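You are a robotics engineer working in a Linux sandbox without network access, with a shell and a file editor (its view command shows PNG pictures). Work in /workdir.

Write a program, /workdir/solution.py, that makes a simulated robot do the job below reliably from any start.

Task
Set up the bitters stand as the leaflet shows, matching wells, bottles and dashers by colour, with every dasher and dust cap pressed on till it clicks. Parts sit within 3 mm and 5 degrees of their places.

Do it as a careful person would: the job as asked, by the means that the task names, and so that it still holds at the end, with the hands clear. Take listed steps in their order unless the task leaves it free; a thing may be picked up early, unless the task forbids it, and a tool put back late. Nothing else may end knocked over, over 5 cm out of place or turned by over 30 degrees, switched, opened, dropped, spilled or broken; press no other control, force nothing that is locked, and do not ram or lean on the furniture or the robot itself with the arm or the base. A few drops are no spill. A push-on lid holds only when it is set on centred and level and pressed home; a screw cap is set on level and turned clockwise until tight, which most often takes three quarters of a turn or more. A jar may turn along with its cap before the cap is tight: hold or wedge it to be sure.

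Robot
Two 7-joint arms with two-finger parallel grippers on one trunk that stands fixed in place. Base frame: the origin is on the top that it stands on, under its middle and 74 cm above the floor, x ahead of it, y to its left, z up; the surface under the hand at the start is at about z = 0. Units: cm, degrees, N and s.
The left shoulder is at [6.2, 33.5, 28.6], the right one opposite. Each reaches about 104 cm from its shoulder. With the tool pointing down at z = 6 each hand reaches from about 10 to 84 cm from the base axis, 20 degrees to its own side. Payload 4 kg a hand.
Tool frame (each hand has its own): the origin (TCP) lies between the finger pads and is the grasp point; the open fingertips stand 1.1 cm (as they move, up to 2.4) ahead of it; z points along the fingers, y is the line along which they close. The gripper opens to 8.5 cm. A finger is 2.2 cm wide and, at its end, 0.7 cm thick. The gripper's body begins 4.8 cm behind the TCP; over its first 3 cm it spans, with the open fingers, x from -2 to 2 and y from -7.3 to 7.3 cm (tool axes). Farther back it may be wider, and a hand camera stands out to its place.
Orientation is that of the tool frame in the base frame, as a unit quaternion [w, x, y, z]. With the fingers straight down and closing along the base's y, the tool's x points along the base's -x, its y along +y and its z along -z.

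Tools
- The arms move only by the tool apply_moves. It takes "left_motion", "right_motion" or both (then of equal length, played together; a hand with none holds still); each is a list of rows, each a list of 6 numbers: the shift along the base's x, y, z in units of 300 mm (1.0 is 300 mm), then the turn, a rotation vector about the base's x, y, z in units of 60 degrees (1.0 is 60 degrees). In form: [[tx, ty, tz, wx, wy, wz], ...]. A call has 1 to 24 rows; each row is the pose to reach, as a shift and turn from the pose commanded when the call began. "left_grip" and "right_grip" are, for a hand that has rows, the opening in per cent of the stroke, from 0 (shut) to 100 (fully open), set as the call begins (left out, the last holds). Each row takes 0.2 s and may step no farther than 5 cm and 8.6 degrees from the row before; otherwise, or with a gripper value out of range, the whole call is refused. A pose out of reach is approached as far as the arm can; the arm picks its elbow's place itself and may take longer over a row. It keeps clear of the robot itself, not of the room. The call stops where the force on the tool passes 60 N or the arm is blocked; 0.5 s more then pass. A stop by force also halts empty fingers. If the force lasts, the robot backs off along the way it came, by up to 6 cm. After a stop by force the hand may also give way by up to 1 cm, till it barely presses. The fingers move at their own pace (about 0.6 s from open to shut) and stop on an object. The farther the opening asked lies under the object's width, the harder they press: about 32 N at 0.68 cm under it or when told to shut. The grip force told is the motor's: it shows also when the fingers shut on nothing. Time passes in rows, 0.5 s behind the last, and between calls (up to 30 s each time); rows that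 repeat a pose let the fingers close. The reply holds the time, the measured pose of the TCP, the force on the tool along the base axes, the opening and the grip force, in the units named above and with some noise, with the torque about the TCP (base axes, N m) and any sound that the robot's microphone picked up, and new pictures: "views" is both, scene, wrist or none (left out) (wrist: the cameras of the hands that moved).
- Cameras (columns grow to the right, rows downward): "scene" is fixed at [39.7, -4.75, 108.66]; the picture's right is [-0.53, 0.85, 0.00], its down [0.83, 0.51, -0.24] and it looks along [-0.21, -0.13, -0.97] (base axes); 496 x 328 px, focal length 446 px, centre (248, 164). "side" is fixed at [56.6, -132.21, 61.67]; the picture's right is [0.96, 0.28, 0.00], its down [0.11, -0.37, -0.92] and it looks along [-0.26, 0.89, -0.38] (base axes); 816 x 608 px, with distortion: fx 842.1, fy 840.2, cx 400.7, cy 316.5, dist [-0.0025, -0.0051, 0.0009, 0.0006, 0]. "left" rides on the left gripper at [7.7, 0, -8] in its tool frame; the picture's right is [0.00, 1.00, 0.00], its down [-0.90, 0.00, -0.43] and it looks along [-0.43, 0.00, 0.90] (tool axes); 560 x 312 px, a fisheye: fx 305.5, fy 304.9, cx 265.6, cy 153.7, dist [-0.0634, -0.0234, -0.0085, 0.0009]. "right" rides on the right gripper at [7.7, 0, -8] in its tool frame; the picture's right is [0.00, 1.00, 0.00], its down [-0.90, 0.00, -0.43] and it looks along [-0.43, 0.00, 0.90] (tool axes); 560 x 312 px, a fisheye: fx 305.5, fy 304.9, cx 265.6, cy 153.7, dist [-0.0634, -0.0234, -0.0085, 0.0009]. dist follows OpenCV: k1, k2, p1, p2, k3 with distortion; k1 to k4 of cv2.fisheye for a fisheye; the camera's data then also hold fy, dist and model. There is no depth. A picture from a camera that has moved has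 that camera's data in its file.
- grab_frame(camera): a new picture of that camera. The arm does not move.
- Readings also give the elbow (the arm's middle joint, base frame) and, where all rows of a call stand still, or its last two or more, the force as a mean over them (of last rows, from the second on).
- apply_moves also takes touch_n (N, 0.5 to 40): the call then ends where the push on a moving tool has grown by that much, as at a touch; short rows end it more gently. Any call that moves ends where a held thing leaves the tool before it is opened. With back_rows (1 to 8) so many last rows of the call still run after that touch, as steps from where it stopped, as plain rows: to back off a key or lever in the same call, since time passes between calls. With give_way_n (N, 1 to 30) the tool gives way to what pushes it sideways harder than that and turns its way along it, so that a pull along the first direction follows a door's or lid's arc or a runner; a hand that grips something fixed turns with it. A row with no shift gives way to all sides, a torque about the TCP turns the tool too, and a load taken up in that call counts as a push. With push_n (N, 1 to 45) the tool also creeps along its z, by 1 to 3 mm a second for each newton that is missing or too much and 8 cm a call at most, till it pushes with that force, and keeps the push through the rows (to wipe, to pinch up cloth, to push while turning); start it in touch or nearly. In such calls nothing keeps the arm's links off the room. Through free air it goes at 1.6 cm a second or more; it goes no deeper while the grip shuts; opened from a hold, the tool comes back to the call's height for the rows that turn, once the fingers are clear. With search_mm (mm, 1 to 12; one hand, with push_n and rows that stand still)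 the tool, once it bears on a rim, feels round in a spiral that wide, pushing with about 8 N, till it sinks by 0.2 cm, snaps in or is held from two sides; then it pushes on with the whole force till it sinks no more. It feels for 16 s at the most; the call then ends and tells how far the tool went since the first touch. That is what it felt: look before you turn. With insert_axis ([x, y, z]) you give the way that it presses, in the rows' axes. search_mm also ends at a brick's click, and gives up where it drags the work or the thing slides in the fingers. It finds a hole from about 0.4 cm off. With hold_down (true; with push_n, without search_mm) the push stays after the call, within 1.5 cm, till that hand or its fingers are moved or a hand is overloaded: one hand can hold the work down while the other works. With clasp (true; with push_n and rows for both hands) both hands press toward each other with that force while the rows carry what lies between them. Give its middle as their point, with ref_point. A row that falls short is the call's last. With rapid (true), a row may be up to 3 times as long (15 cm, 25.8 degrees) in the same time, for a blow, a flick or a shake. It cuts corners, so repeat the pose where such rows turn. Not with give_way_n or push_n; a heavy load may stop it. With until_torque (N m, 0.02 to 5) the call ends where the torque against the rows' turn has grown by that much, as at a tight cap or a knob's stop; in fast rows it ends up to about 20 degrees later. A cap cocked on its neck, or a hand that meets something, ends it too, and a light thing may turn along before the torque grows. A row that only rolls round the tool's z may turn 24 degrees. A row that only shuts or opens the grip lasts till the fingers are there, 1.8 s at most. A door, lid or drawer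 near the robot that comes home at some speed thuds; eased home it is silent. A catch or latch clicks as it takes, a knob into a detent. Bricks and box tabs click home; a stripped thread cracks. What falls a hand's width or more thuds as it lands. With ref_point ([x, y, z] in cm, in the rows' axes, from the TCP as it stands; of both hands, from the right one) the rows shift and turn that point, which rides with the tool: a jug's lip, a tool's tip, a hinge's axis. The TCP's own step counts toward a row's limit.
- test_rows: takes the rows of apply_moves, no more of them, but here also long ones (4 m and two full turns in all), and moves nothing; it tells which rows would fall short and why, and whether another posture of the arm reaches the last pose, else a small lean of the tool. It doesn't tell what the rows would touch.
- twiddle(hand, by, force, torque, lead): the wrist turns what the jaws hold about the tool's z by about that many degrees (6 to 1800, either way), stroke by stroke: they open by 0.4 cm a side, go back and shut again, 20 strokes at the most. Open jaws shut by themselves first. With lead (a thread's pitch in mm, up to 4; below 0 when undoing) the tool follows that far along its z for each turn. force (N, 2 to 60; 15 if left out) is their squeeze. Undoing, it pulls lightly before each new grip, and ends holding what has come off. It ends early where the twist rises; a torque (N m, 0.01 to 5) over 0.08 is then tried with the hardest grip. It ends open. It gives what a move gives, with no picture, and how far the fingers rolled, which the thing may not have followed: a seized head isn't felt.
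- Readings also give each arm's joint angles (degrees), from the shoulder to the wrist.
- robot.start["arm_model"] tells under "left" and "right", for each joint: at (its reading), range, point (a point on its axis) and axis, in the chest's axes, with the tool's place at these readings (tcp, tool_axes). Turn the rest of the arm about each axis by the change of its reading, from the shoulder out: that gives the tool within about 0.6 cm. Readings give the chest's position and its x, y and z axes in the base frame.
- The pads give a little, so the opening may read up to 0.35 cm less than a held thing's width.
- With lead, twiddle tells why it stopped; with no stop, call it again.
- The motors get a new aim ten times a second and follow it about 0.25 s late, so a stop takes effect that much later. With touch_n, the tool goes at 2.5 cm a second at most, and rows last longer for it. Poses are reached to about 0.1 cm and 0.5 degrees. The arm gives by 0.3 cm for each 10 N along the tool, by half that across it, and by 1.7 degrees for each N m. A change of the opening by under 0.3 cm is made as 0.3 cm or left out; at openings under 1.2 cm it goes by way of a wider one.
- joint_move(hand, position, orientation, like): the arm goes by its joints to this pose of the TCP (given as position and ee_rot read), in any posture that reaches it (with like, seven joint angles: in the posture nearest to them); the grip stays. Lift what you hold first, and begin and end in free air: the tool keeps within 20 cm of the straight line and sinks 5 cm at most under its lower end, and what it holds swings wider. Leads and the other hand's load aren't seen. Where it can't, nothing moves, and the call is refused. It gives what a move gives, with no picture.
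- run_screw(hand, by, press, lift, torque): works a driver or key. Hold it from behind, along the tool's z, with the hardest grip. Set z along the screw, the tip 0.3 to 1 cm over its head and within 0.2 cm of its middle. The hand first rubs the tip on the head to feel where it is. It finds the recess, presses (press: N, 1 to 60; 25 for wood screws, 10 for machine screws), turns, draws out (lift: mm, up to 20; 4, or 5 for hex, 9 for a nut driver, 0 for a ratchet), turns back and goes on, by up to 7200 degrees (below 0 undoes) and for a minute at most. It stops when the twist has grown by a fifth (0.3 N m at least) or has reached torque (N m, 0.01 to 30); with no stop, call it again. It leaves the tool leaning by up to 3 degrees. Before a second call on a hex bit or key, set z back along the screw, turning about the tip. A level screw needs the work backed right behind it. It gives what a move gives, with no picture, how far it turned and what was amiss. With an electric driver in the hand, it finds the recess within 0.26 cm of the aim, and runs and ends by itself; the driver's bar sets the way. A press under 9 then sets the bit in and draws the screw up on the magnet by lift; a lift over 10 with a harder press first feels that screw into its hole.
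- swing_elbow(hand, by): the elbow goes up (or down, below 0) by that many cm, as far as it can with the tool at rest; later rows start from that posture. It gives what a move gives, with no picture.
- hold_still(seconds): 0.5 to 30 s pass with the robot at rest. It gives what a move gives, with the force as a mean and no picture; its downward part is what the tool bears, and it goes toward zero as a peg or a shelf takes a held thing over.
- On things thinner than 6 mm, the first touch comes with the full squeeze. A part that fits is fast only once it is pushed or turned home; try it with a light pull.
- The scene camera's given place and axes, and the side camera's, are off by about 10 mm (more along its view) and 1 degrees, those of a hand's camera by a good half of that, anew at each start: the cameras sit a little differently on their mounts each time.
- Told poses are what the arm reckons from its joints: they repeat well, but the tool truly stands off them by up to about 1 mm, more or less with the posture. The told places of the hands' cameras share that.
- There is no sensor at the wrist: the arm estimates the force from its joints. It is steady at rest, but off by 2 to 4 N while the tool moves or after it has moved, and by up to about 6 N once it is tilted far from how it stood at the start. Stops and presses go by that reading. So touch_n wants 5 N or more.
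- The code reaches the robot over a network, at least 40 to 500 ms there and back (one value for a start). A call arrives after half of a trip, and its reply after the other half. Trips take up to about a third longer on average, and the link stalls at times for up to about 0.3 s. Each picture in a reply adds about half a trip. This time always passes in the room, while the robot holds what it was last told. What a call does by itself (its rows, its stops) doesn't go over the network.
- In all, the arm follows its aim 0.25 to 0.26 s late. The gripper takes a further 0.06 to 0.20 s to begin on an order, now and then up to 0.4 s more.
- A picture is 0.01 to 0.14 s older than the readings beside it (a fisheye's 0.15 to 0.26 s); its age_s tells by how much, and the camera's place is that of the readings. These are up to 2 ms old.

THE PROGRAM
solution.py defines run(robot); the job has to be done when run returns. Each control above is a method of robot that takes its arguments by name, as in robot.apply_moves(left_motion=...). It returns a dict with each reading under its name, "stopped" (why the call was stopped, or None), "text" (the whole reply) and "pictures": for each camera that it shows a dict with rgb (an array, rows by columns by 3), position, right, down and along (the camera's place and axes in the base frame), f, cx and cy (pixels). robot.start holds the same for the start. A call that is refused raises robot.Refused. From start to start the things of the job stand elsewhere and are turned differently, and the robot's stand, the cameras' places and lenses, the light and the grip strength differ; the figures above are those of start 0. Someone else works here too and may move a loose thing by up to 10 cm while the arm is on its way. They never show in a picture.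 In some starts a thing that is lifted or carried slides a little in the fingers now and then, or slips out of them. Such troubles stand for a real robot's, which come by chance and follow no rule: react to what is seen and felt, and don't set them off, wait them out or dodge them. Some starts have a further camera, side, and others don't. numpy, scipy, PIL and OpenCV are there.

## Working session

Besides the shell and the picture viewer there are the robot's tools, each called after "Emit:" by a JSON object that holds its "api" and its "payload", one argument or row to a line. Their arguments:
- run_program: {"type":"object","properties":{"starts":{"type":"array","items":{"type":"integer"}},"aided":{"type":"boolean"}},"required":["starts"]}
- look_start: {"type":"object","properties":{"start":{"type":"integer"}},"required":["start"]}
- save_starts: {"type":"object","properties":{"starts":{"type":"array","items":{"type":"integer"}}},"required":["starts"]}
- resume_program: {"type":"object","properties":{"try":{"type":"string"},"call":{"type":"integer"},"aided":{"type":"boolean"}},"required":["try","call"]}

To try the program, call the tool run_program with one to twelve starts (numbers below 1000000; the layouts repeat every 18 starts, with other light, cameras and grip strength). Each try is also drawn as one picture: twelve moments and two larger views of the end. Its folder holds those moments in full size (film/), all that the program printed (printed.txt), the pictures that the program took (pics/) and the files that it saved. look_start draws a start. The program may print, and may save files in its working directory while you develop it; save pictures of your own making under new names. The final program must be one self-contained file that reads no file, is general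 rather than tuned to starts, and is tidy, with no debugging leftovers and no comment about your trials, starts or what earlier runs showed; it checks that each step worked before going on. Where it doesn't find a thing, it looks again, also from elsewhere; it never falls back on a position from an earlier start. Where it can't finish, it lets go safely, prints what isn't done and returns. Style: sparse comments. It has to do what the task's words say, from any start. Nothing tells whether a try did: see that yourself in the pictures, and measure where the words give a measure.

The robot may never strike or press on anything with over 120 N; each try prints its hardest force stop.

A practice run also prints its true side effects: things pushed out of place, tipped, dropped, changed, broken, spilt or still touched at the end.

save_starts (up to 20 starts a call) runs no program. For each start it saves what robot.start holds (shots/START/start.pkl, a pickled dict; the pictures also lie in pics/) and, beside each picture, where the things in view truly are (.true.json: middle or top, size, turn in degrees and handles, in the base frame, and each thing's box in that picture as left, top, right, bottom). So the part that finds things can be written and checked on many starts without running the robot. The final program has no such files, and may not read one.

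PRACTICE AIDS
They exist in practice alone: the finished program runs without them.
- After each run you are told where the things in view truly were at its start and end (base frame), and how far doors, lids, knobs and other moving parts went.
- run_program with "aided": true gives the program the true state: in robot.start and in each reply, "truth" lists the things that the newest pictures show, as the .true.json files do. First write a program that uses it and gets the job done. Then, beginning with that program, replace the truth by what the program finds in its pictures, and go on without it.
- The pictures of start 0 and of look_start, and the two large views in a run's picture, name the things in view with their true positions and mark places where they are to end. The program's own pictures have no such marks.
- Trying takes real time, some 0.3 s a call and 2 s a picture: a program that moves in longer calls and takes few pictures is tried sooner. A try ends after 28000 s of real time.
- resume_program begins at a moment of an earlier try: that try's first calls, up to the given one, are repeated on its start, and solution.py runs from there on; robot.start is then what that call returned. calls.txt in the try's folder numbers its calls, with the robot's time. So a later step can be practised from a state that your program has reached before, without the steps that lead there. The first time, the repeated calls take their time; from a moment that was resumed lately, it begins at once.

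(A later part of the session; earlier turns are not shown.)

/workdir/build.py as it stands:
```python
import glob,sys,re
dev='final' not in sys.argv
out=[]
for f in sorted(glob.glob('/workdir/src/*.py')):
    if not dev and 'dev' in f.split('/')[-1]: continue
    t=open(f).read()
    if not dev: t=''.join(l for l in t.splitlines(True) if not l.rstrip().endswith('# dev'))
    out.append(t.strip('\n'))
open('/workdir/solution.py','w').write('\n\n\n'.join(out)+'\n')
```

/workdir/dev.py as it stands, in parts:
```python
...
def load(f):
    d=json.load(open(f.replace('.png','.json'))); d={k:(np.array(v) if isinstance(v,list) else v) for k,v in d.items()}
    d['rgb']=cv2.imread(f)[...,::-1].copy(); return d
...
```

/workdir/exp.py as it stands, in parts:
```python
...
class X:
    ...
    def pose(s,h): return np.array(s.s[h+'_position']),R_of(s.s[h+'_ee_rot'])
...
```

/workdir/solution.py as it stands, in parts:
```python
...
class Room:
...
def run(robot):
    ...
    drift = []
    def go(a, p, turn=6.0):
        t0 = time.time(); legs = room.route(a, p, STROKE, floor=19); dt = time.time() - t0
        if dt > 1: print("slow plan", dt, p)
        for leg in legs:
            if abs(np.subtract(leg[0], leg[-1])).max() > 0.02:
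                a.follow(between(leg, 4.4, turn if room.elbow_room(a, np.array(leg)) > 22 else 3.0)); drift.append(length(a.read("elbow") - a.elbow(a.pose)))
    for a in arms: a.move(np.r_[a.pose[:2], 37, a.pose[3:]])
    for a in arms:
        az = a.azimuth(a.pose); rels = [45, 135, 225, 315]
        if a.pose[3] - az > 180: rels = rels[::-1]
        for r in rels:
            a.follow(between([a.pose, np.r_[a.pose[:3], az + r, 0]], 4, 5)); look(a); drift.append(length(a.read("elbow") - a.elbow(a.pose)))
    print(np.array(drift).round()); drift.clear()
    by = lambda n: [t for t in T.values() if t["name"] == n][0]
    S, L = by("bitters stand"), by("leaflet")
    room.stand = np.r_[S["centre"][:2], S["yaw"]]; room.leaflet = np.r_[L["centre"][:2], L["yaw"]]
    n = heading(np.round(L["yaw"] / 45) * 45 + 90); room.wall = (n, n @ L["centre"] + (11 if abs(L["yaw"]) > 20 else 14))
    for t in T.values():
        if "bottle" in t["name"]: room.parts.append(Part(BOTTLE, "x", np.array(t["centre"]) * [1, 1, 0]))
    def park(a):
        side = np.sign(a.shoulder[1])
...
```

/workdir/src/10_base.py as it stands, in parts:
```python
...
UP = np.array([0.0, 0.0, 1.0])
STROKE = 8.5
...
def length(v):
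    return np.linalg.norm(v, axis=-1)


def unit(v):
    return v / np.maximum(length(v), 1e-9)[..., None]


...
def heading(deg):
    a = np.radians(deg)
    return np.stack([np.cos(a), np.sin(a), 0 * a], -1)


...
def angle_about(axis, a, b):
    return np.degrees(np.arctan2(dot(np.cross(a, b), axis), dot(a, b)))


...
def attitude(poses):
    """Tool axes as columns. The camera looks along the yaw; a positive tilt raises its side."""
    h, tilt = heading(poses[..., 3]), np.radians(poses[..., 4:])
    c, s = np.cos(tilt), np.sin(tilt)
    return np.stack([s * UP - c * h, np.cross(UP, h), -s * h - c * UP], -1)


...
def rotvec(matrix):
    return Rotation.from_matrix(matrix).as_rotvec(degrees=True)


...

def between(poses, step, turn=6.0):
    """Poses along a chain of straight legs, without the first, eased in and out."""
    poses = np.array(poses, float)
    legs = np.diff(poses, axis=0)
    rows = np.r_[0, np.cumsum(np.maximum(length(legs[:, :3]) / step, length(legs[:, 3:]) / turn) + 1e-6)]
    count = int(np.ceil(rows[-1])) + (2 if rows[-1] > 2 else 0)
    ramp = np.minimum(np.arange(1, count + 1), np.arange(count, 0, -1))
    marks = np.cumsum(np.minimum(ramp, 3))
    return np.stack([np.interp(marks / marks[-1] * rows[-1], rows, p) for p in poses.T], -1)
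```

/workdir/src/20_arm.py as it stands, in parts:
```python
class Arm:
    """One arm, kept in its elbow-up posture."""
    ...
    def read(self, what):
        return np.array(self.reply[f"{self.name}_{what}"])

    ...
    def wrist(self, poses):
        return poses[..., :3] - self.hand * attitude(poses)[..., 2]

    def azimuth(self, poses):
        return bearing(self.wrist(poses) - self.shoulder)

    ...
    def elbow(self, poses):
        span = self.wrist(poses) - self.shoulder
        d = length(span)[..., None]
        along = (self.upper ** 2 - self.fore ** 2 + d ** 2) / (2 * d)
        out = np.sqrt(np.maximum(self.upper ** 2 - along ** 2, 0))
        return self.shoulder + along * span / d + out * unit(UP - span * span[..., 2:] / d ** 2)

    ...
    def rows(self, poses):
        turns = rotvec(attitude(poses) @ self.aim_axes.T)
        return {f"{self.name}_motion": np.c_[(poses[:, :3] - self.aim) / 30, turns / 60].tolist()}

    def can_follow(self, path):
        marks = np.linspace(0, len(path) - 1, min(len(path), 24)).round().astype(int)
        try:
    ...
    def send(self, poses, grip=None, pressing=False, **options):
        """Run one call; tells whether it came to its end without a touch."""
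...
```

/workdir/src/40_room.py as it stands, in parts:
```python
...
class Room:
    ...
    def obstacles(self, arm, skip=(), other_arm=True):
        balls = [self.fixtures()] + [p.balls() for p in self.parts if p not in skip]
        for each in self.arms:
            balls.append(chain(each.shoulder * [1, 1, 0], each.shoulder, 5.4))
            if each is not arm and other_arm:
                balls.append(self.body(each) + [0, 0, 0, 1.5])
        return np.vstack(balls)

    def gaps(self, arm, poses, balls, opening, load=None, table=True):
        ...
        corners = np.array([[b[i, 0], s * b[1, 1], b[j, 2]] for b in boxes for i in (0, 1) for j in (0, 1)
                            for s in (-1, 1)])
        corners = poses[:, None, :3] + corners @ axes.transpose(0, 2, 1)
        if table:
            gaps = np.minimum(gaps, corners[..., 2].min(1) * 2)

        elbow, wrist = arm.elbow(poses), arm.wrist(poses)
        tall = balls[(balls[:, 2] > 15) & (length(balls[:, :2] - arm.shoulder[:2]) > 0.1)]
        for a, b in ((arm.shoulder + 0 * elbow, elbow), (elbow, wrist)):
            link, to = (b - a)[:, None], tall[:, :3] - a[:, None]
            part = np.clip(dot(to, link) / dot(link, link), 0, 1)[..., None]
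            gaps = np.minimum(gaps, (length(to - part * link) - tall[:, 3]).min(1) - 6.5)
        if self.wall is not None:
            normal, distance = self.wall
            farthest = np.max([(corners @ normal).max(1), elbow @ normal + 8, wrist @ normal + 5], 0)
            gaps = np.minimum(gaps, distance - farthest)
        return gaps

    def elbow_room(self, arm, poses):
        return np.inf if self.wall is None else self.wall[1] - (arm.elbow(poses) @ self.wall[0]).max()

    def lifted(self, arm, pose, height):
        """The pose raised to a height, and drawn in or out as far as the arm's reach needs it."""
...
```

Emit:
{"api": "run_program", "payload": {
  "starts": [10,0],
  "aided": true
}}

```text
start 10: the program ran to its end; ended at 129 s after 68 calls; force stops 0; side effects: none; picture: runs/012_start10/film.png
truly, at the start (base frame, cm): bitters stand middle [41.2, 7.2, 2.1], turned -8.0 degrees; red bitters bottle middle [26.0, -12.1, 6.8], turned 8.0 degrees; green bitters bottle middle [12.8, -8.4, 6.8], turned -126.0 degrees; yellow bitters bottle middle [8.0, -16.7, 6.8], turned 73.0 degrees; purple bitters bottle middle [15.3, -0.1, 6.8], turned 12.0 degrees; red dasher middle [50.2, -5.4, 3.6], turned 178.0 degrees; dust cap middle [57.5, -10.7, 1.1], turned -100.0 degrees; green dasher middle [55.1, -15.1, 3.0], turned 94.0 degrees; dust cap middle [63.7, -0.7, 1.1], turned 155.0 degrees; yellow dasher middle [64.2, -8.8, 3.0], turned 72.0 degrees; dust cap middle [67.7, 10.6, 1.1], turned -14.0 degrees; purple dasher middle [43.2, -14.7, 1.4], turned 2.0 degrees; dust cap middle [71.3, 19.1, 1.1], turned 106.0 degrees; leaflet middle [42.3, 28.0, 13.3], turned 11.0 degrees; drying block middle [47.3, -5.3, 1.0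], turned -2.0 degrees
truly, at the end (base frame, cm): bitters stand middle [41.2, 7.2, 2.1], turned -8.0 degrees; red bitters bottle middle [26.0, -12.1, 6.8], turned 8.0 degrees; green bitters bottle middle [12.8, -8.4, 6.8], turned -126.0 degrees; yellow bitters bottle middle [8.0, -16.7, 6.8], turned 73.0 degrees; purple bitters bottle middle [15.3, -0.1, 6.8], turned 12.0 degrees; red dasher middle [50.2, -5.4, 3.6], turned 178.0 degrees; dust cap middle [57.5, -10.7, 1.1], turned -100.0 degrees; green dasher middle [55.1, -15.1, 3.0], turned 94.0 degrees; dust cap middle [63.7, -0.7, 1.1], turned 155.0 degrees; yellow dasher middle [64.2, -8.8, 3.0], turned 72.0 degrees; dust cap middle [67.7, 10.6, 1.1], turned -14.0 degrees; purple dasher middle [43.2, -14.7, 1.4], turned 2.0 degrees; dust cap middle [71.3, 19.1, 1.1], turned 106.0 degrees; leaflet middle [42.3, 28.0, 13.3], turned 11.0 degrees; drying block middle [47.3, -5.3, 1.0], turned -2.0 degrees
[ 3.  2.  1.  0. 12.  7.  3.  1.]
park left [ 41.7  20.5  48.  160.    0. ]
skip right [41.2  7.2 24.  88.9  0. ]
skip right [ 41.2   7.2  17.  158.9   0. ]
skip right [ 41.2   7.2  24.  228.9   0. ]
skip right [ 41.2   7.2  17.  298.9   0. ]
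skip right [ 41.2   7.2  24.  368.9   0. ]
[1. 1. 3. 2. 3.]
park right [  5.7 -71.5  40.   90.    0. ]
skip left [ 30.  21.  36. 180.   0.]
skip left [ 30.  26.  36. 270.   0.]
[ 5.  1.  1. 10.  6.  7.  6.  2.  1.  1.  1.  3.]

start 0: the program crashed; ended at 96 s after 119 calls; force stops 0; side effects: none; picture: runs/012_start0/film.png
truly, at the start (base frame, cm): bitters stand middle [27.5, -4.1, 2.1], turned -44.0 degrees; red bitters bottle middle [7.2, -8.4, 6.8], turned -96.0 degrees; green bitters bottle middle [11.7, 20.4, 6.8], turned 31.0 degrees; yellow bitters bottle middle [1.3, 13.4, 6.8], turned 135.0 degrees; purple bitters bottle middle [10.0, 0.2, 6.8], turned -137.0 degrees; red dasher middle [32.5, -21.8, 3.0], turned 101.0 degrees; dust cap middle [48.5, -25.8, 1.1], turned 154.0 degrees; green dasher middle [19.8, -18.5, 3.0], turned -2.0 degrees; dust cap middle [45.3, -19.9, 1.1], turned 112.0 degrees; yellow dasher middle [40.1, -47.6, 3.0], turned 103.0 degrees; dust cap middle [44.3, -24.4, 1.1], turned 92.0 degrees; purple dasher middle [32.8, -29.6, 3.6], turned 135.0 degrees; dust cap middle [53.0, -26.5, 1.1], turned 146.0 degrees; leaflet middle [42.4, 8.3, 13.3], turned -42.0 degrees; white button middle [53.6, -51.1, 0.9], turned -45.0 degrees; blue button middle [57.7, -47.0, 0.9], turned -45.0 degrees
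truly, at the end (base frame, cm): bitters stand middle [27.5, -4.1, 2.1], turned -44.0 degrees; red bitters bottle middle [7.2, -8.4, 6.8], turned -96.0 degrees; green bitters bottle middle [11.7, 20.4, 6.8], turned 31.0 degrees; yellow bitters bottle middle [1.3, 13.4, 6.8], turned 135.0 degrees; purple bitters bottle middle [10.0, 0.2, 6.8], turned -137.0 degrees; red dasher middle [32.5, -21.8, 3.0], turned 101.0 degrees; dust cap middle [48.5, -25.8, 1.1], turned 154.0 degrees; green dasher middle [19.8, -18.5, 3.0], turned -2.0 degrees; dust cap middle [45.3, -19.9, 1.1], turned 112.0 degrees; yellow dasher middle [40.1, -47.6, 3.0], turned 103.0 degrees; dust cap middle [44.3, -24.4, 1.1], turned 92.0 degrees; purple dasher middle [32.8, -29.6, 3.6], turned 135.0 degrees; dust cap middle [53.0, -26.5, 1.1], turned 146.0 degrees; leaflet middle [42.4, 8.3, 13.3], turned -42.0 degrees; drying block middle [34.9, -31.6, 1.0], turned -45.0 degrees
[8. 4. 1. 3. 6. 4. 2. 1.]
park left [ 28.7  20.5  40.  150.    0. ]
[ 1.  1.  2.  1.  1.  1.  3.  3.  3.  4.  9.  9.  9. 13.]
Traceback (most recent call last):
  File "solution.py", line 469, in run
    park(b); side = np.sign(a.shoulder[1])
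    ~~~~^^^
  File "solution.py", line 467, in park
    go(a, c[np.argmax(ok)]); print("park", a.name, a.pose)
    ~~^^^^^^^^^^^^^^^^^^^^^
  File "solution.py", line 445, in go
    t0 = time.time(); legs = room.route(a, p, STROKE, floor=19); dt = time.time() - t0
                             ~~~~~~~~~~^^^^^^^^^^^^^^^^^^^^^^^^
  File "solution.py", line 431, in route
    raise Trouble(f"no free way for the {arm.name} arm")
<run_path>.Trouble: no free way for the right arm
```

```bash
cd /workdir && awk '{print $1,$2,$4}' runs/012_start0/calls.txt | tr '\n' ';' | cut -c1-2600
```

```text
1 0.8 apply_moves;2 1.8 apply_moves;3 2.8 apply_moves;4 2.9 grab_frame;5 7.8 apply_moves;6 7.8 grab_frame;7 12.7 apply_moves;8 12.8 grab_frame;9 17.6 apply_moves;10 17.7 grab_frame;11 19.9 apply_moves;12 20.0 grab_frame;13 24.9 apply_moves;14 25.0 grab_frame;15 29.8 apply_moves;16 29.9 grab_frame;17 34.8 apply_moves;18 34.9 grab_frame;19 35.0 test_rows;20 40.2 apply_moves;21 45.2 apply_moves;22 45.3 test_rows;23 50.3 apply_moves;24 50.4 grab_frame;25 50.6 test_rows;26 54.8 apply_moves;27 54.8 grab_frame;28 55.0 test_rows;29 58.4 apply_moves;30 61.8 apply_moves;31 61.9 grab_frame;32 62.0 test_rows;33 66.6 apply_moves;34 66.7 grab_frame;35 66.8 test_rows;36 70.8 apply_moves;37 70.9 grab_frame;38 71.0 test_rows;39 74.4 apply_moves;40 75.2 apply_moves;41 75.3 grab_frame;42 75.5 test_rows;43 76.2 apply_moves;44 79.6 apply_moves;45 79.7 grab_frame;46 79.9 test_rows;47 83.3 apply_moves;48 84.1 apply_moves;49 84.2 grab_frame;50 84.3 test_rows;51 85.1 apply_moves;52 88.5 apply_moves;53 88.6 grab_frame;54 88.8 test_rows;55 88.9 test_rows;56 89.0 test_rows;57 89.1 test_rows;58 89.2 test_rows;59 89.3 test_rows;60 89.4 test_rows;61 89.5 test_rows;62 89.6 test_rows;63 89.7 test_rows;64 89.8 test_rows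;65 89.9 test_rows;66 90.0 test_rows;67 90.1 test_rows;68 90.2 test_rows;69 90.3 test_rows;70 90.4 test_rows;71 90.5 test_rows;72 90.6 test_rows;73 90.7 test_rows;74 90.8 test_rows;75 90.9 test_rows;76 91.0 test_rows;77 91.2 test_rows;78 91.2 test_rows;79 91.3 test_rows;80 91.5 test_rows;81 91.6 test_rows;82 91.7 test_rows;83 91.8 test_rows;84 91.9 test_rows;85 92.0 test_rows;86 92.1 test_rows;87 92.2 test_rows;88 92.3 test_rows;89 92.4 test_rows;90 92.5 test_rows;91 92.6 test_rows;92 92.8 test_rows;93 92.8 test_rows;94 93.0 test_rows;95 93.0 test_rows;96 93.2 test_rows;97 93.3 test_rows;98 93.4 test_rows;99 93.5 test_rows;100 93.6 test_rows;101 93.7 test_rows;102 93.8 test_rows;103 93.9 test_rows;104 94.0 test_rows;105 94.2 test_rows;106 94.3 test_rows;107 94.4 test_rows;108 94.5 test_rows;109 94.6 test_rows;110 94.7 test_rows;111 94.8 test_rows;112 94.9 test_rows;113 95.0 test_rows;114 95.1 test_rows;115 95.3 test_rows;116 95.4 test_rows;117 95.5 test_rows;118 95.6 test_rows;119 95.7 test_rows;
```

View /workdir/runs/012_start0/film.png

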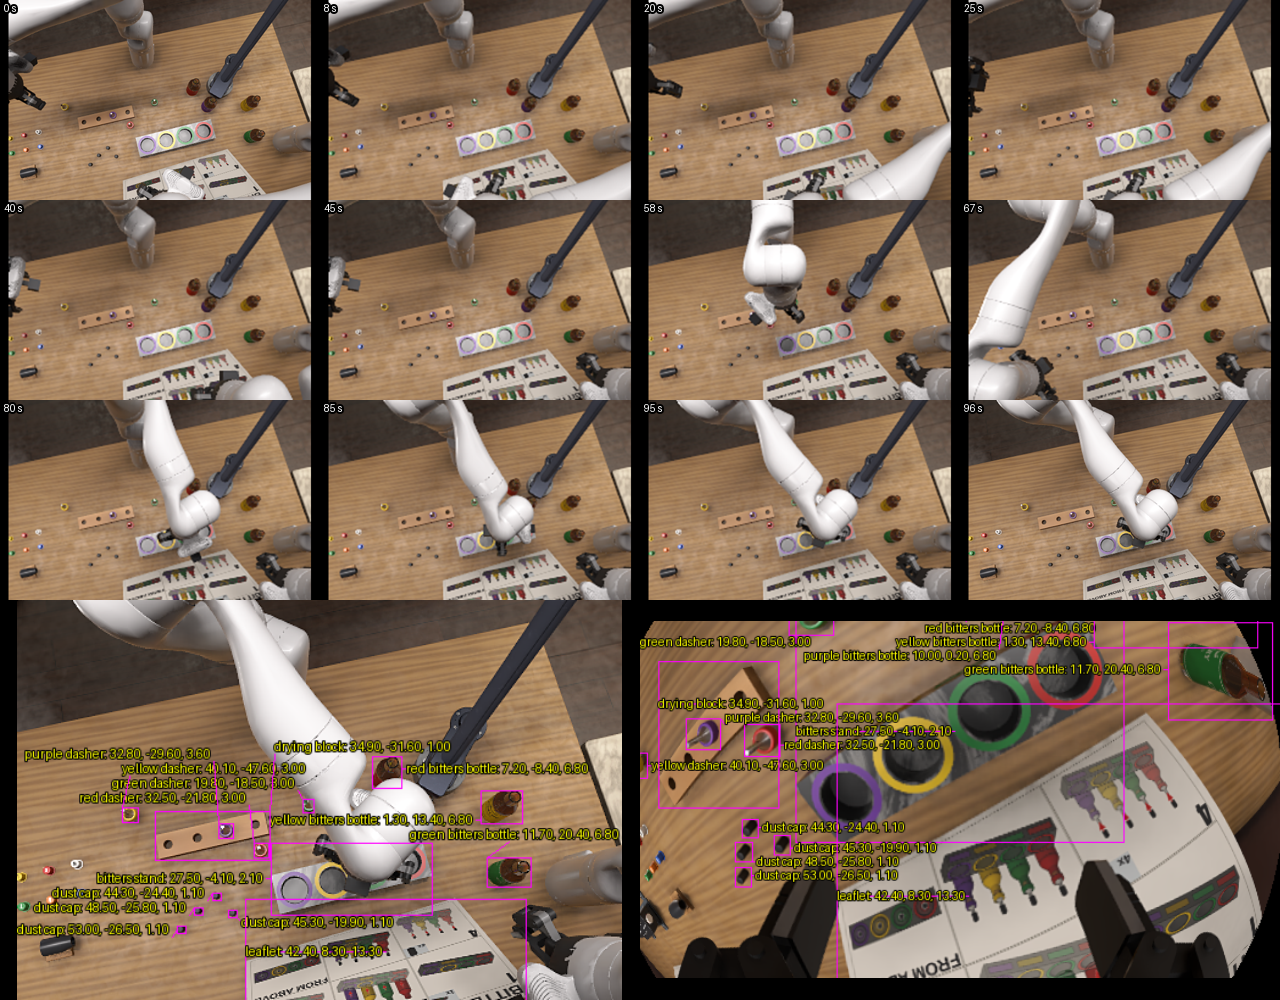

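```bash
cd /workdir && cp src/90_dev.py /tmp/survey_dev.py && cat > src/90_dev.py <<'E'
np.set_printoptions(precision=1, suppress=True, linewidth=200)
def run(robot):
    import pickle
    robot.start['arm_model']=pickle.load(open('/workdir/shots/0/start.pkl','rb'))['arm_model']
    r=robot.hold_still(seconds=0.5); robot.start.update({k:v for k,v in r.items() if k!='pictures'})
    a=Arm(robot,'right'); print(a.pose,a.read('joint angles'))
    g=a.pose.copy(); g[3]-=280
    path=between([a.pose,g],4,14); rows=a.rows(path)
    print(robot.test_rows(**rows)['text'][:300])
    R=np.array(rows['right_motion']); R[:,3:]=np.outer((path[:,3]-a.pose[3])/60,UP)
    print(robot.test_rows(right_motion=R.tolist())['text'][:300])
    def d(): return round(float(angle_about(unit(a.wrist(a.pose)-a.shoulder), *[np.cross(unit(a.wrist(a.pose)-a.shoulder),e-a.shoulder) for e in (a.elbow(a.pose),a.read('elbow'))]))), round(float(length(a.read('elbow')-a.elbow(a.pose))))
    print('start',d())
    for k in range(2): a.send(np.array([a.pose]*10)); print('still',d())
    for turn in (2,2,4,4,6,6,8,8):
        g=a.pose.copy(); g[3]=a.azimuth(g)+(40 if a.pose[3]-a.azimuth(g)>180 else 320); o=[]
        P=between([a.pose,g],4,turn)
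        for rows in np.array_split(P,6): a.send(rows); o.append(d()[0])
        print(turn,o,d(),a.read('joint angles'))
E
python3 build.py
```

```text
(no output)
```

Emit:
{"api": "resume_program", "payload": {
  "try": "runs/012_start0",
  "call": 53,
  "aided": true
}}

```text
start 0: the program ran to its end; ended at 245 s after 53 calls; force stops 0; side effects: none; picture: runs/013_start0/film.png
truly, at the start (base frame, cm): bitters stand middle [27.5, -4.1, 2.1], turned -44.0 degrees; red bitters bottle middle [7.2, -8.4, 6.8], turned -96.0 degrees; green bitters bottle middle [11.7, 20.4, 6.8], turned 31.0 degrees; yellow bitters bottle middle [1.3, 13.4, 6.8], turned 135.0 degrees; purple bitters bottle middle [10.0, 0.2, 6.8], turned -137.0 degrees; red dasher middle [32.5, -21.8, 3.0], turned 101.0 degrees; dust cap middle [48.5, -25.8, 1.1], turned 154.0 degrees; green dasher middle [19.8, -18.5, 3.0], turned -2.0 degrees; dust cap middle [45.3, -19.9, 1.1], turned 112.0 degrees; yellow dasher middle [40.1, -47.6, 3.0], turned 103.0 degrees; dust cap middle [44.3, -24.4, 1.1], turned 92.0 degrees; purple dasher middle [32.8, -29.6, 3.6], turned 135.0 degrees; dust cap middle [53.0, -26.5, 1.1], turned 146.0 degrees; leaflet middle [42.4, 8.3, 13.3], turned -42.0 degrees; white button middle [53.6, -51.1, 0.9], turned -45.0 degrees; blue button middle [57.7, -47.0, 0.9], turned -45.0 degrees
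truly, at the end (base frame, cm): bitters stand middle [27.5, -4.1, 2.1], turned -44.0 degrees; red bitters bottle middle [7.2, -8.4, 6.8], turned -96.0 degrees; green bitters bottle middle [11.7, 20.4, 6.8], turned 31.0 degrees; yellow bitters bottle middle [1.3, 13.4, 6.8], turned 135.0 degrees; purple bitters bottle middle [10.0, 0.2, 6.8], turned -137.0 degrees; red dasher middle [32.5, -21.8, 3.0], turned 101.0 degrees; dust cap middle [48.5, -25.8, 1.1], turned 154.0 degrees; green dasher middle [19.8, -18.5, 3.0], turned -2.0 degrees; dust cap middle [45.3, -19.9, 1.1], turned 112.0 degrees; yellow dasher middle [40.1, -47.6, 3.0], turned 103.0 degrees; dust cap middle [44.3, -24.4, 1.1], turned 92.0 degrees; purple dasher middle [32.8, -29.6, 3.6], turned 135.0 degrees; dust cap middle [53.0, -26.5, 1.1], turned 146.0 degrees; leaflet middle [42.4, 8.3, 13.3], turned -42.0 degrees; drying block middle [34.9, -31.6, 1.0], turned -45.0 degrees
[ 27.5  -4.1  24.  374.1   0.1] [  5.   23.3 -65.  105.5  23.   66.  116.2]
right hand would fall short: row 15, 16, 17, 18, 19, 20 (row 15: joint 6, 7 at its end (1 is at the shoulder); short by 0.2 cm and 61.0 degrees; another posture of the arm reaches the last pose)
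every row is in reach
start (26, 13)
still (26, 13)
still (26, 13)
2 [18, 13, 9, 6, 4, 3] (3, 1) [  46.2   11.7   -8.6  106.7    2.3   61.7 -141.6]
2 [4, 6, 9, 13, 18, 25] (25, 12) [  5.3  23.2 -64.6 105.3  22.7  66.1 116.6]
4 [18, 12, 9, 6, 4, 2] (2, 1) [  46.4   11.8   -8.3  106.6    2.1   61.8 -141.3]
4 [4, 6, 9, 12, 18, 25] (25, 12) [  5.5  22.7 -63.7 105.4  22.   65.8 117.2]
6 [17, 12, 9, 6, 4, 3] (3, 1) [  46.5   11.8   -7.9  106.6    1.8   61.9 -140.8]
6 [4, 6, 9, 12, 18, 24] (24, 12) [  6.1  22.3 -62.7 105.4  21.5  65.5 117.9]
8 [17, 11, 8, 6, 4, 2] (2, 1) [  47.2   11.8   -7.3  106.6    1.8   61.8 -141.2]
8 [4, 6, 9, 12, 17, 23] (23, 11) [  6.9  22.  -61.6 105.4  21.1  65.4 118.4]
```

```bash
cd /workdir
python3 - <<'E'
import re
def sub(f,a,b):
    t=open(f).read(); assert t.count(a)==1,(f,a,t.count(a)); open(f,'w').write(t.replace(a,b))
sub('src/10_base.py','def between(poses, step, turn=6.0):','def between(poses, step, turn=7.8):')
sub('src/20_arm.py','''        turns = rotvec(attitude(poses) @ self.aim_axes.T)
''','''        turns = rotvec(attitude(poses) @ self.aim_axes.T)
        for last, turn in zip(turns, turns[1:]):
            if length(turn - last) > 180:
                turn -= 360 * unit(turn)
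''')
sub('src/40_room.py','''            farthest = np.max([(corners @ normal).max(1), elbow @ normal + 8, wrist @ normal + 5], 0)
''','''            sway = 8 * ((poses[:, 3] - arm.azimuth(poses) - 180) / 150) ** 2  # a wound wrist draws the elbow aside
            farthest = np.max([(corners @ normal).max(1), elbow @ normal + 5 + sway, wrist @ normal + 5], 0)
''')
sub('src/40_room.py','''    def elbow_room(self, arm, poses):
        return np.inf if self.wall is None else self.wall[1] - (arm.elbow(poses) @ self.wall[0]).max()

''','''    def berth(self, arm):
        """A pose high up and as far to the arm's own side as the wall allows."""
        azimuth = np.arange(90, -60, -10) * np.sign(arm.shoulder[1])
        poses = np.c_[np.zeros((len(azimuth), 3)), azimuth + 180, np.full(len(azimuth), 60)]
        poses[:, :3] = arm.shoulder + 32 * heading(azimuth) + 55 * UP + arm.hand * attitude(poses)[..., 2]
        gaps = self.gaps(arm, poses, self.obstacles(arm, other_arm=False), STROKE)
        return poses[np.argmax(gaps)]

''')
t=open('/tmp/survey_dev.py').read()
t=t.replace('''def go(a, p, turn=6.0)''','def go(a, p)').replace(', turn if room.elbow_room(a, np.array(leg)) > 22 else 3.0','').replace('4, 5)); look','4)); look')
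i=t.index('        side = np.sign(a.shoulder[1])\n        c = np.array'); j=t.index('    for a, b in')
t=t[:i]+'        go(a, room.berth(a)); print("park", a.name, a.pose)\n'+t[j:]
t=t.replace('print(np.array(drift).round()); ','')
open('src/90_dev.py','w').write(t)
E
python3 build.py
```

```text
(no output)
```

Emit:
{"api": "run_program", "payload": {
  "starts": [18,28,35],
  "aided": true
}}

```text
start 18: the program ran to its end; ended at 100 s after 76 calls; force stops 0; side effects: none; picture: runs/014_start18/film.png
truly, at the start (base frame, cm): bitters stand middle [27.5, -4.1, 2.1], turned -44.0 degrees; red bitters bottle middle [7.2, -8.4, 6.8], turned -96.0 degrees; green bitters bottle middle [11.7, 20.4, 6.8], turned 31.0 degrees; yellow bitters bottle middle [1.3, 13.4, 6.8], turned 135.0 degrees; purple bitters bottle middle [10.0, 0.2, 6.8], turned -137.0 degrees; red dasher middle [32.5, -21.8, 3.0], turned 101.0 degrees; dust cap middle [48.5, -25.8, 1.1], turned 154.0 degrees; green dasher middle [19.8, -18.5, 3.0], turned -2.0 degrees; dust cap middle [45.3, -19.9, 1.1], turned 112.0 degrees; yellow dasher middle [40.1, -47.6, 3.0], turned 103.0 degrees; dust cap middle [44.3, -24.4, 1.1], turned 92.0 degrees; purple dasher middle [32.8, -29.6, 3.6], turned 135.0 degrees; dust cap middle [53.0, -26.5, 1.1], turned 146.0 degrees; leaflet middle [42.4, 8.3, 13.3], turned -42.0 degrees; white button middle [53.6, -51.1, 0.9], turned -45.0 degrees; blue button middle [57.7, -47.0, 0.9], turned -45.0 degrees
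truly, at the end (base frame, cm): bitters stand middle [27.5, -4.1, 2.1], turned -44.0 degrees; red bitters bottle middle [7.2, -8.4, 6.8], turned -96.0 degrees; green bitters bottle middle [11.7, 20.4, 6.8], turned 31.0 degrees; yellow bitters bottle middle [1.3, 13.4, 6.8], turned 135.0 degrees; purple bitters bottle middle [10.0, 0.2, 6.8], turned -137.0 degrees; red dasher middle [32.5, -21.8, 3.0], turned 101.0 degrees; dust cap middle [48.5, -25.8, 1.1], turned 154.0 degrees; green dasher middle [19.8, -18.5, 3.0], turned -2.0 degrees; dust cap middle [45.3, -19.9, 1.1], turned 112.0 degrees; yellow dasher middle [40.1, -47.6, 3.0], turned 103.0 degrees; dust cap middle [44.3, -24.4, 1.1], turned 92.0 degrees; purple dasher middle [32.8, -29.6, 3.6], turned 135.0 degrees; dust cap middle [53.0, -26.5, 1.1], turned 146.0 degrees; leaflet middle [42.4, 8.3, 13.3], turned -42.0 degrees; drying block middle [34.9, -31.6, 1.0], turned -45.0 degrees
park left [ 51.4  -4.4  68.1 140.   60. ]
park right [  6.1 -92.3  68.1  90.   60. ]
skip left [ 30.  21.  36. 180.   0.]
skip left [ 30.  26.  36. 270.   0.]
skip left [ 52.  20.  36. 200.   0.]

start 28: the program ran to its end; ended at 110 s after 80 calls; force stops 0; side effects: none; picture: runs/014_start28/film.png
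truly, at the start (base frame, cm): bitters stand middle [41.2, 7.2, 2.1], turned -8.0 degrees; red bitters bottle middle [26.0, -12.1, 6.8], turned 8.0 degrees; green bitters bottle middle [12.8, -8.4, 6.8], turned -126.0 degrees; yellow bitters bottle middle [8.0, -16.7, 6.8], turned 73.0 degrees; purple bitters bottle middle [15.3, -0.1, 6.8], turned 12.0 degrees; red dasher middle [50.2, -5.4, 3.6], turned 178.0 degrees; dust cap middle [57.5, -10.6, 1.1], turned -100.0 degrees; green dasher middle [55.1, -15.1, 3.0], turned 94.0 degrees; dust cap middle [63.7, -0.7, 1.1], turned 155.0 degrees; yellow dasher middle [64.2, -8.7, 3.0], turned 72.0 degrees; dust cap middle [67.7, 10.6, 1.1], turned -14.0 degrees; purple dasher middle [43.2, -14.7, 1.4], turned 2.0 degrees; dust cap middle [71.2, 19.2, 1.1], turned 106.0 degrees; leaflet middle [42.2, 28.0, 13.3], turned 11.0 degrees; drying block middle [47.3, -5.3, 1.0], turned -2.0 degrees
truly, at the end (base frame, cm): bitters stand middle [41.2, 7.2, 2.1], turned -8.0 degrees; red bitters bottle middle [26.0, -12.1, 6.8], turned 8.0 degrees; green bitters bottle middle [12.8, -8.4, 6.8], turned -126.0 degrees; yellow bitters bottle middle [8.0, -16.7, 6.8], turned 73.0 degrees; purple bitters bottle middle [15.3, -0.1, 6.8], turned 12.0 degrees; red dasher middle [50.2, -5.4, 3.6], turned 178.0 degrees; dust cap middle [57.5, -10.6, 1.1], turned -100.0 degrees; green dasher middle [55.1, -15.1, 3.0], turned 94.0 degrees; dust cap middle [63.7, -0.7, 1.1], turned 155.0 degrees; yellow dasher middle [64.2, -8.7, 3.0], turned 72.0 degrees; dust cap middle [67.7, 10.6, 1.1], turned -14.0 degrees; purple dasher middle [43.2, -14.7, 1.4], turned 2.0 degrees; dust cap middle [71.2, 19.2, 1.1], turned 106.0 degrees;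 leaflet middle [42.2, 28.0, 13.3], turned 11.0 degrees; drying block middle [47.3, -5.3, 1.0], turned -2.0 degrees
park left [ 63.9  23.3  68.1 170.   60. ]
park right [  5.7 -92.3  68.1  90.   60. ]
skip left [ 30.  21.  36. 180.   0.]
skip left [ 30.  26.  36. 270.   0.]

start 35: the program ran to its end; ended at 121 s after 80 calls; force stops 0; side effects: none; picture: runs/014_start35/film.png
truly, at the start (base frame, cm): bitters stand middle [47.4, 5.0, 2.1], turned 4.0 degrees; red bitters bottle middle [27.6, -24.6, 6.8], turned -80.0 degrees; green bitters bottle middle [11.4, 5.1, 6.8], turned 90.0 degrees; yellow bitters bottle middle [6.2, -15.6, 6.8], turned -166.0 degrees; purple bitters bottle middle [25.4, 9.7, 6.8], turned 126.0 degrees; red dasher middle [74.9, -4.7, 3.0], turned -14.0 degrees; dust cap middle [54.2, -2.6, 1.1], turned -120.0 degrees; green dasher middle [50.5, -2.6, 1.3], turned 2.0 degrees; dust cap middle [76.3, 0.5, 1.1], turned 148.0 degrees; yellow dasher middle [68.5, -9.3, 3.6], turned -173.0 degrees; dust cap middle [70.6, -2.9, 1.1], turned -76.0 degrees; purple dasher middle [56.0, -2.9, 1.3], turned -1.0 degrees; dust cap middle [71.8, 9.1, 1.1], turned -129.0 degrees; leaflet middle [46.5, 28.0, 13.3], turned 0.0 degrees; drying block middle [59.9, -10.3, 1.0], turned 7.0 degrees
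truly, at the end (base frame, cm): bitters stand middle [47.4, 5.0, 2.1], turned 4.0 degrees; red bitters bottle middle [27.6, -24.6, 6.8], turned -80.0 degrees; green bitters bottle middle [11.4, 5.1, 6.8], turned 90.0 degrees; yellow bitters bottle middle [6.2, -15.6, 6.8], turned -166.0 degrees; purple bitters bottle middle [25.4, 9.7, 6.8], turned 126.0 degrees; red dasher middle [74.9, -4.7, 3.0], turned -14.0 degrees; dust cap middle [54.2, -2.6, 1.1], turned -120.0 degrees; green dasher middle [50.5, -2.6, 1.3], turned 2.0 degrees; dust cap middle [76.3, 0.5, 1.1], turned 148.0 degrees; yellow dasher middle [68.5, -9.3, 3.6], turned -173.0 degrees; dust cap middle [70.6, -2.9, 1.1], turned -76.0 degrees; purple dasher middle [56.0, -2.9, 1.3], turned -1.0 degrees; dust cap middle [71.8, 9.1, 1.1], turned -129.0 degrees; leaflet middle [46.5, 28.0, 13.3], turned 0.0 degrees; drying block middle [59.9, -10.3, 1.0], turned 7.0 degrees
park left [ 63.9  23.3  68.1 170.   60. ]
park right [  5.8 -92.3  68.1  90.   60. ]
skip left [ 30.  21.  36. 180.   0.]
skip left [ 30.  26.  36. 270.   0.]
```

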